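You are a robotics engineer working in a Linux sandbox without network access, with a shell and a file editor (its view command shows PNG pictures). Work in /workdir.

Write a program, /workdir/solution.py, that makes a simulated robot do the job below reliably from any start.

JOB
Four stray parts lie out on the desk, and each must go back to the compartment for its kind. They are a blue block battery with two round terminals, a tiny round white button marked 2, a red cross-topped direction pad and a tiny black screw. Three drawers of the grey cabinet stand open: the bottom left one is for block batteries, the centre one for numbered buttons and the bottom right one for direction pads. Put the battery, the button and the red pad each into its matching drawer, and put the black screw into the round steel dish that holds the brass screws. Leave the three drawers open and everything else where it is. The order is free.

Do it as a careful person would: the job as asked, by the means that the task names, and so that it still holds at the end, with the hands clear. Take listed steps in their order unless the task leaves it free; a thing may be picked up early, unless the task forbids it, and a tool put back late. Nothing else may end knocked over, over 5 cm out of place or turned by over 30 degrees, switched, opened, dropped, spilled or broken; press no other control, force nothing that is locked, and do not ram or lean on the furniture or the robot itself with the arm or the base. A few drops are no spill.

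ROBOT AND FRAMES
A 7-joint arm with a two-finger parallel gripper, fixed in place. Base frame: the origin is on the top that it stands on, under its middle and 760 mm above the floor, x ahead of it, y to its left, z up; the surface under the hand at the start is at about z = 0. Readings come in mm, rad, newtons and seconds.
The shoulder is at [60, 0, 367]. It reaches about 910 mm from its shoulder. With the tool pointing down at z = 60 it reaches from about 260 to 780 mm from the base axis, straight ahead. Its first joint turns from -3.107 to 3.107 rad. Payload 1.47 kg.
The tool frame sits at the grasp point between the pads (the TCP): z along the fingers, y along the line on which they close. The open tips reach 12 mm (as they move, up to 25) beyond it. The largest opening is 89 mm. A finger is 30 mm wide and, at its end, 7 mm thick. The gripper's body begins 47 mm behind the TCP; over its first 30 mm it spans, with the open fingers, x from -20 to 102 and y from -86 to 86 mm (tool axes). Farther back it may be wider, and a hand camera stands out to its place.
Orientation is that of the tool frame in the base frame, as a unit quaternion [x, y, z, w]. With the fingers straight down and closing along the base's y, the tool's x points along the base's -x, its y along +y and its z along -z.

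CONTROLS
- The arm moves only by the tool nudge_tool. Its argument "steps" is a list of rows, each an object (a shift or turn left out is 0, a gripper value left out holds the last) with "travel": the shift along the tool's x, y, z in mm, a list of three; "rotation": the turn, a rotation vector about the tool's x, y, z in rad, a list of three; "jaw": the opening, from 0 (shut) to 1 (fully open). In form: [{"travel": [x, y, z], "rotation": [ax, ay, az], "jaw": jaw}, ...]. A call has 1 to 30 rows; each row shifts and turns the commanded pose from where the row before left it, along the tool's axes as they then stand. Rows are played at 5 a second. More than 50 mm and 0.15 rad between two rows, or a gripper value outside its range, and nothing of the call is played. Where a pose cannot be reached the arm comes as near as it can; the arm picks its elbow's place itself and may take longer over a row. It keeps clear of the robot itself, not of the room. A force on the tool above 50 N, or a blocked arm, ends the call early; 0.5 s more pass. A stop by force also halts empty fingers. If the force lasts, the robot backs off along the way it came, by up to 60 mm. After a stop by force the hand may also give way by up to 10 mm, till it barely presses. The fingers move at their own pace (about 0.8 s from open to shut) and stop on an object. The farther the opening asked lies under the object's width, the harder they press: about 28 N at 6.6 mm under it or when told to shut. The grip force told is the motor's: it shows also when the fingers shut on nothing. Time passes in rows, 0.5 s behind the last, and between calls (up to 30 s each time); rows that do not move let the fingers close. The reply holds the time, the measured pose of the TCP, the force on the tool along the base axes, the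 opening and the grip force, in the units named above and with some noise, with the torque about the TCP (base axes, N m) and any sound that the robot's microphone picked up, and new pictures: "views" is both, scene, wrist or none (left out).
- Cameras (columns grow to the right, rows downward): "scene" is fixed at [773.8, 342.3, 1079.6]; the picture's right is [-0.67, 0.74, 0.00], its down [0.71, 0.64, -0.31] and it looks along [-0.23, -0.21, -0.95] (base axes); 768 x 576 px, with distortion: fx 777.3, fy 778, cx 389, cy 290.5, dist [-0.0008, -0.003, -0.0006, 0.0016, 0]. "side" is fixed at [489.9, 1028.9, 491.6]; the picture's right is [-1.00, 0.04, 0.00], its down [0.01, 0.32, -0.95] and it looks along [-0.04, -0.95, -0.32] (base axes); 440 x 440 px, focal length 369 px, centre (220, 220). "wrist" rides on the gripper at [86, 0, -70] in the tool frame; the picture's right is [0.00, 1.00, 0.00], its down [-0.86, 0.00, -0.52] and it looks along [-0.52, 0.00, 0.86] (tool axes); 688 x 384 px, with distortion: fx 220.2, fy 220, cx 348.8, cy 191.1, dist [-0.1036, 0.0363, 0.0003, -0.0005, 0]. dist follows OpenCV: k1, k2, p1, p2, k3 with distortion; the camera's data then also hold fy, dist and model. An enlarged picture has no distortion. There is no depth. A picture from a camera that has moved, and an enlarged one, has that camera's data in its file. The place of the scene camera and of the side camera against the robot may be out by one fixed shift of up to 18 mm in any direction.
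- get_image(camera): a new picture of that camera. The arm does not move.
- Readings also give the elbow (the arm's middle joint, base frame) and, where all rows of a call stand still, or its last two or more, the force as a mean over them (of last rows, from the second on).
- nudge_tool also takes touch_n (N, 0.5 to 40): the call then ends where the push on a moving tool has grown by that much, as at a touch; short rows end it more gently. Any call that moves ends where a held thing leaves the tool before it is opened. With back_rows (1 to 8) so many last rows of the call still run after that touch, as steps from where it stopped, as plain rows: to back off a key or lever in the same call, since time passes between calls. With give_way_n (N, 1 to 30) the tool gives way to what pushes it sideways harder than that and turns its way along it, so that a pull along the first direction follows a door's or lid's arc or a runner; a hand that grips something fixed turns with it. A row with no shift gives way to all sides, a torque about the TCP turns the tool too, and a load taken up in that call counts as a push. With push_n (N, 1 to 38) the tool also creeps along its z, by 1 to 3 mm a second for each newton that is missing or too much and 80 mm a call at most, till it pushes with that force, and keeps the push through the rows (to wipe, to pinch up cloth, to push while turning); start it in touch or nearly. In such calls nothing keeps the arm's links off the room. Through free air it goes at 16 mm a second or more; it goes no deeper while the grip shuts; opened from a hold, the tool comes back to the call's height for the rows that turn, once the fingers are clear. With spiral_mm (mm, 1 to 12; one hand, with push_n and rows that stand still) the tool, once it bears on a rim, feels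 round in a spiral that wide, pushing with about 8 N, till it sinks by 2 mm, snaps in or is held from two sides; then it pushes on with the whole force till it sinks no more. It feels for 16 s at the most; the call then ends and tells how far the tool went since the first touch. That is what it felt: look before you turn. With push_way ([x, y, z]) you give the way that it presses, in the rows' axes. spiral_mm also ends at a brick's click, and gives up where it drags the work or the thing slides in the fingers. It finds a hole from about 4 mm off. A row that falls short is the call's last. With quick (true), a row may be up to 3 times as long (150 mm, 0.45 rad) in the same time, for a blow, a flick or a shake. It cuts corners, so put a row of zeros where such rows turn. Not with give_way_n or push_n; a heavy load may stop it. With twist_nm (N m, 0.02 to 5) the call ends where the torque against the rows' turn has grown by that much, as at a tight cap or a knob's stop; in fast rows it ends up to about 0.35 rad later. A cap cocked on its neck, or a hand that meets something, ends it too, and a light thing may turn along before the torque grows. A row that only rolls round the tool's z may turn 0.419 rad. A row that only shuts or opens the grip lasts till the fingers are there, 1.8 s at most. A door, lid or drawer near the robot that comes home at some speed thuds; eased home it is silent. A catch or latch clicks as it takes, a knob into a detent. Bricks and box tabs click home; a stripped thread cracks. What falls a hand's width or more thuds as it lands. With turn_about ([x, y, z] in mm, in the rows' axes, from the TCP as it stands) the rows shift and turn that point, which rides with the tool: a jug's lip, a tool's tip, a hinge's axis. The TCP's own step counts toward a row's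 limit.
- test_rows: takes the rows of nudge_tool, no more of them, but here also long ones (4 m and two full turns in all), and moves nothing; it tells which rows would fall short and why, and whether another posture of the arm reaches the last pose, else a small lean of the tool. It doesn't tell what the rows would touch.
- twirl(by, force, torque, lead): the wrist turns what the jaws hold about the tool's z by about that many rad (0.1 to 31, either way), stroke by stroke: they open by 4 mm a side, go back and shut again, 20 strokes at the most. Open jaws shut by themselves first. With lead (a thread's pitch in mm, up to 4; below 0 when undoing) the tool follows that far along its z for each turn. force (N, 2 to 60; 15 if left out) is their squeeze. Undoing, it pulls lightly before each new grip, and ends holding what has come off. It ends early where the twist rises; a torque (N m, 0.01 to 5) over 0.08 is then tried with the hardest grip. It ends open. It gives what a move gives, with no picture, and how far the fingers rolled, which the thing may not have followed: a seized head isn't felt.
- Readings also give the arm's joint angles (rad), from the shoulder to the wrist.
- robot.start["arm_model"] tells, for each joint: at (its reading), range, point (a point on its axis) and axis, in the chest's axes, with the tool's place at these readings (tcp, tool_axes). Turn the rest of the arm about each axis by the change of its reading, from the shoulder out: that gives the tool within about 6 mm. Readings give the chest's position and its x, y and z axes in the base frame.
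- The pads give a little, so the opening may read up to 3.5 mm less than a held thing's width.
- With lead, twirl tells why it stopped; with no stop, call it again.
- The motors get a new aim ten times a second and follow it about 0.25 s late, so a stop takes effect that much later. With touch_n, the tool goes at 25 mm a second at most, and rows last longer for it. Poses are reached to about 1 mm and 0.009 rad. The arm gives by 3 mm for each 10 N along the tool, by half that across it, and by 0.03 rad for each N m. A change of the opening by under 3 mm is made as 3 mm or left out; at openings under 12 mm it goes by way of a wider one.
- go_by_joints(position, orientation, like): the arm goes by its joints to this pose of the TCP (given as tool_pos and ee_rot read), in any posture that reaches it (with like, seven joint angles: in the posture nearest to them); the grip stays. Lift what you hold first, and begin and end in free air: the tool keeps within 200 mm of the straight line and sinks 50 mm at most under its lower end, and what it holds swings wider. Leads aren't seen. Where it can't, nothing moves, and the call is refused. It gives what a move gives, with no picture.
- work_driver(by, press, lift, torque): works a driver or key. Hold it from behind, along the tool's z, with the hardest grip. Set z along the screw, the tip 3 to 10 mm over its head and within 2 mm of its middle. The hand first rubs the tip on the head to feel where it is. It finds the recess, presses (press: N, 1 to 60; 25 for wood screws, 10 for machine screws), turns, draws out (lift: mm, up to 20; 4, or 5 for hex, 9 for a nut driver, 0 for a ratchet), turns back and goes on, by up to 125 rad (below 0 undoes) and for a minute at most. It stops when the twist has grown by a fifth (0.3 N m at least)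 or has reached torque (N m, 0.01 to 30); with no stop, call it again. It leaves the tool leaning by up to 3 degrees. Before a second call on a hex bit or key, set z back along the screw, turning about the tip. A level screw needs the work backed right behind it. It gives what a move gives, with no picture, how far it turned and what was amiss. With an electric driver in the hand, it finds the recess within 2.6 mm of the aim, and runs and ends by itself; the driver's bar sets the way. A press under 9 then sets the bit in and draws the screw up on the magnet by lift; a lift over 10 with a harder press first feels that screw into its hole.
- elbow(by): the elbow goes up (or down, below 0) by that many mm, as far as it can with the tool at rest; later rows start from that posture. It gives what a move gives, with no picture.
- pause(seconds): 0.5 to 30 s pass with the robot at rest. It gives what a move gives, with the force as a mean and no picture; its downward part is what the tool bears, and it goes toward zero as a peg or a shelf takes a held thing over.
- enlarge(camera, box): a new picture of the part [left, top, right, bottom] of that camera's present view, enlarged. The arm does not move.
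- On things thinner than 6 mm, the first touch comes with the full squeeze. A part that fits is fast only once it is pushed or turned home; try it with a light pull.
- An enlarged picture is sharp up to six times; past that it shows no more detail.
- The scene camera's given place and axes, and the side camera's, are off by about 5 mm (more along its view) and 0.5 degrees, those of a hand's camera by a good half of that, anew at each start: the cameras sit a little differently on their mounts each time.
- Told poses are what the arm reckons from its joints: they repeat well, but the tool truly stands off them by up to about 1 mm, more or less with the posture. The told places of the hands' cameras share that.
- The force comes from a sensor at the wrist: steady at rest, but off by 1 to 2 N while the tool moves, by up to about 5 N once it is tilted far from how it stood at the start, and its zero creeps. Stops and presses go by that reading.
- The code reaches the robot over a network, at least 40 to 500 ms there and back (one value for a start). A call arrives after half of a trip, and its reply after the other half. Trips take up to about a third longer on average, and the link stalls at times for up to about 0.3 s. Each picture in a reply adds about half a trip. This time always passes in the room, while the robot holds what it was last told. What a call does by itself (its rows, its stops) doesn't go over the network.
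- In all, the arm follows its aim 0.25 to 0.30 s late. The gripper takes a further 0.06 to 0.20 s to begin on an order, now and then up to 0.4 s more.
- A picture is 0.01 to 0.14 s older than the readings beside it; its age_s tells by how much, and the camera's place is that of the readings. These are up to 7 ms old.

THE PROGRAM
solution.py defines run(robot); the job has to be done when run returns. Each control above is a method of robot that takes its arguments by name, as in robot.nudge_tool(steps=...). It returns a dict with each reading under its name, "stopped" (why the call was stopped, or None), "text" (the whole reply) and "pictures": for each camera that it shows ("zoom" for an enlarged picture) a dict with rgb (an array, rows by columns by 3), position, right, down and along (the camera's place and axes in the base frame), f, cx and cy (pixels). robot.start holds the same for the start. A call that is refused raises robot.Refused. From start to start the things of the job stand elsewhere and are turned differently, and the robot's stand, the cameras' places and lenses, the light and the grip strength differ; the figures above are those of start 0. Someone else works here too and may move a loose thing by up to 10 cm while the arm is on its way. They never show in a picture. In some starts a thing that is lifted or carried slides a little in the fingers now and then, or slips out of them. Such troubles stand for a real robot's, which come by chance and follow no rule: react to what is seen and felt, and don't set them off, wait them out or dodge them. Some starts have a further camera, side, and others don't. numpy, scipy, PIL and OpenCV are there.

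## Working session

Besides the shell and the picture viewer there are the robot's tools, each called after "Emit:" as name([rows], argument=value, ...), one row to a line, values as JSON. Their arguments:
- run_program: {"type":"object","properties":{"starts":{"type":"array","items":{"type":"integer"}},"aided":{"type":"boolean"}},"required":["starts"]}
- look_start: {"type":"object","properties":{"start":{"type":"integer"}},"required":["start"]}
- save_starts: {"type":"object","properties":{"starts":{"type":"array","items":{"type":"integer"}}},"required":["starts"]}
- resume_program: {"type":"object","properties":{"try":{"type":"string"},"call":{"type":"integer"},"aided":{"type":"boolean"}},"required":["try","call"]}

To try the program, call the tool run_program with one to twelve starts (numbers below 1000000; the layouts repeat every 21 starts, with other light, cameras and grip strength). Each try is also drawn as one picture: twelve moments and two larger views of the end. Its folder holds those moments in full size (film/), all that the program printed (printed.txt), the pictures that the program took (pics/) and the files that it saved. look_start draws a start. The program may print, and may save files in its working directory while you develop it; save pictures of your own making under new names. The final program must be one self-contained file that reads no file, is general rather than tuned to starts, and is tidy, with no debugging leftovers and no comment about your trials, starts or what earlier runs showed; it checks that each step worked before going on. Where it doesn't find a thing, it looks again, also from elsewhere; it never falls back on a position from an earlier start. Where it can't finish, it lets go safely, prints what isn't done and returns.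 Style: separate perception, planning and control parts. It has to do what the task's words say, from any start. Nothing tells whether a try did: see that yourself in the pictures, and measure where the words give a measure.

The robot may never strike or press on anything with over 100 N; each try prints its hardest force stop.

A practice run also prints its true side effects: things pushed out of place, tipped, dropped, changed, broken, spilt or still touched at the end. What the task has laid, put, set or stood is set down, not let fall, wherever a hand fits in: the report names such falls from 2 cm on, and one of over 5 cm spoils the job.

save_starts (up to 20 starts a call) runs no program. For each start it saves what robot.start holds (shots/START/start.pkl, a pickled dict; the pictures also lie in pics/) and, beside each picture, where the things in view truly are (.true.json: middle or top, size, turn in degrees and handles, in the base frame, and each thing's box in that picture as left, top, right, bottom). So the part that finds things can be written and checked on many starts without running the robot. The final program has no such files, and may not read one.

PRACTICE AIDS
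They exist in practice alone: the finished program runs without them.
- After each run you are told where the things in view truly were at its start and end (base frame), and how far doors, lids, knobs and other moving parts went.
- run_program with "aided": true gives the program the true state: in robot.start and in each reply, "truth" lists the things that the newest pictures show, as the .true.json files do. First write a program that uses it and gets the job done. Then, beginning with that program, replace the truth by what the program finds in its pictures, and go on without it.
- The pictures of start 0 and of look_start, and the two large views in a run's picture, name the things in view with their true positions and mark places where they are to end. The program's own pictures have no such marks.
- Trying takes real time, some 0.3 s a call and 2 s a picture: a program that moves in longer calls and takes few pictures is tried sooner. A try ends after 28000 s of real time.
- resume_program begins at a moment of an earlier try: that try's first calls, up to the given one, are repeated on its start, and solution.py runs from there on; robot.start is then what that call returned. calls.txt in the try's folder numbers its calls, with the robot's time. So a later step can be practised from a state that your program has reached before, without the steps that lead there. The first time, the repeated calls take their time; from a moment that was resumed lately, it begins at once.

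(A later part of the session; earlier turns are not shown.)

View /workdir/v/m.png

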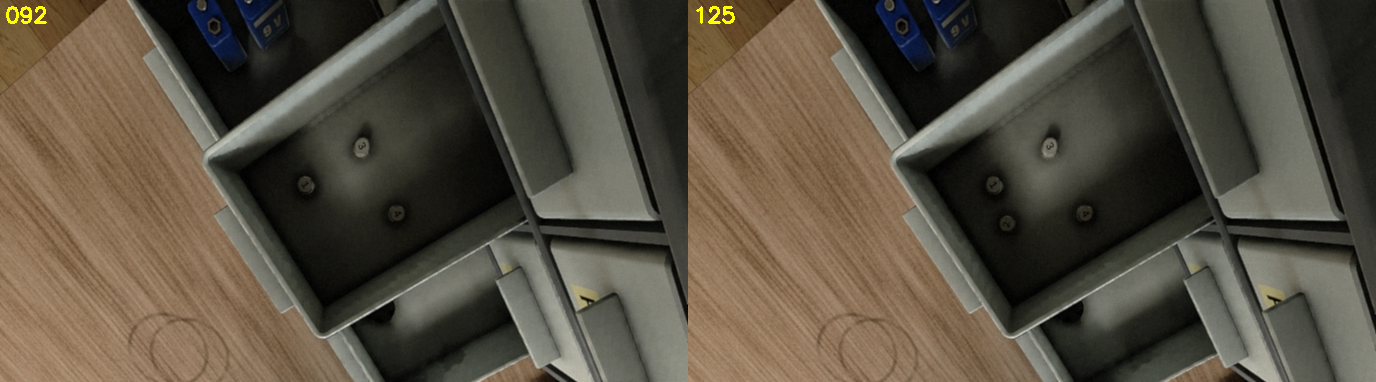

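View /workdir/runs/046_start147/film.png

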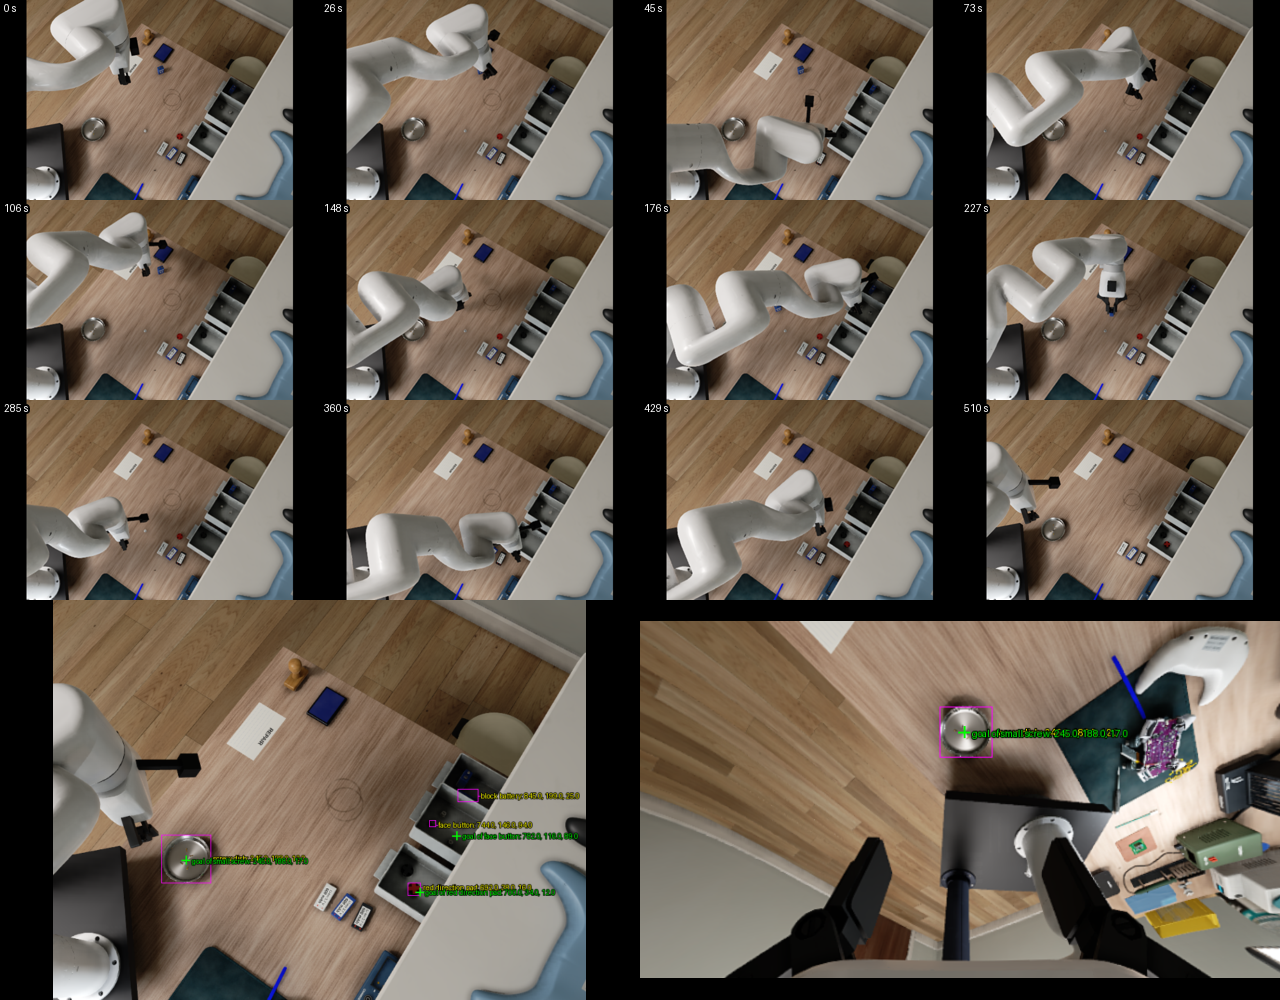

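```bash
cd /workdir && md5sum solution.py final_candidate3.py && python3 -m py_compile solution.py && echo compiled && wc -l solution.py && grep -nE "open\(|pickle|imwrite|imread|np\.load|np\.save|truth" solution.py | head
```

```text
398320b36a80cbbd7728e561adbd16e9  solution.py
398320b36a80cbbd7728e561adbd16e9  final_candidate3.py
compiled
2304 solution.py
1635:    def open(self, opening):
2049:                hand.open(grasp.opening)
2074:        hand.open(grasp.release_opening)
2096:        hand.open(grasp.opening)
2120:            self.hand.open(release.grasp.opening)
2151:            hand.open(opening)
2154:            hand.open(MAX_OPENING)
2194:            hand.open(HANDLE_OPENING)
2205:        hand.open(HANDLE_OPENING)
2229:    def bring_into_the_open(self, kind):
```

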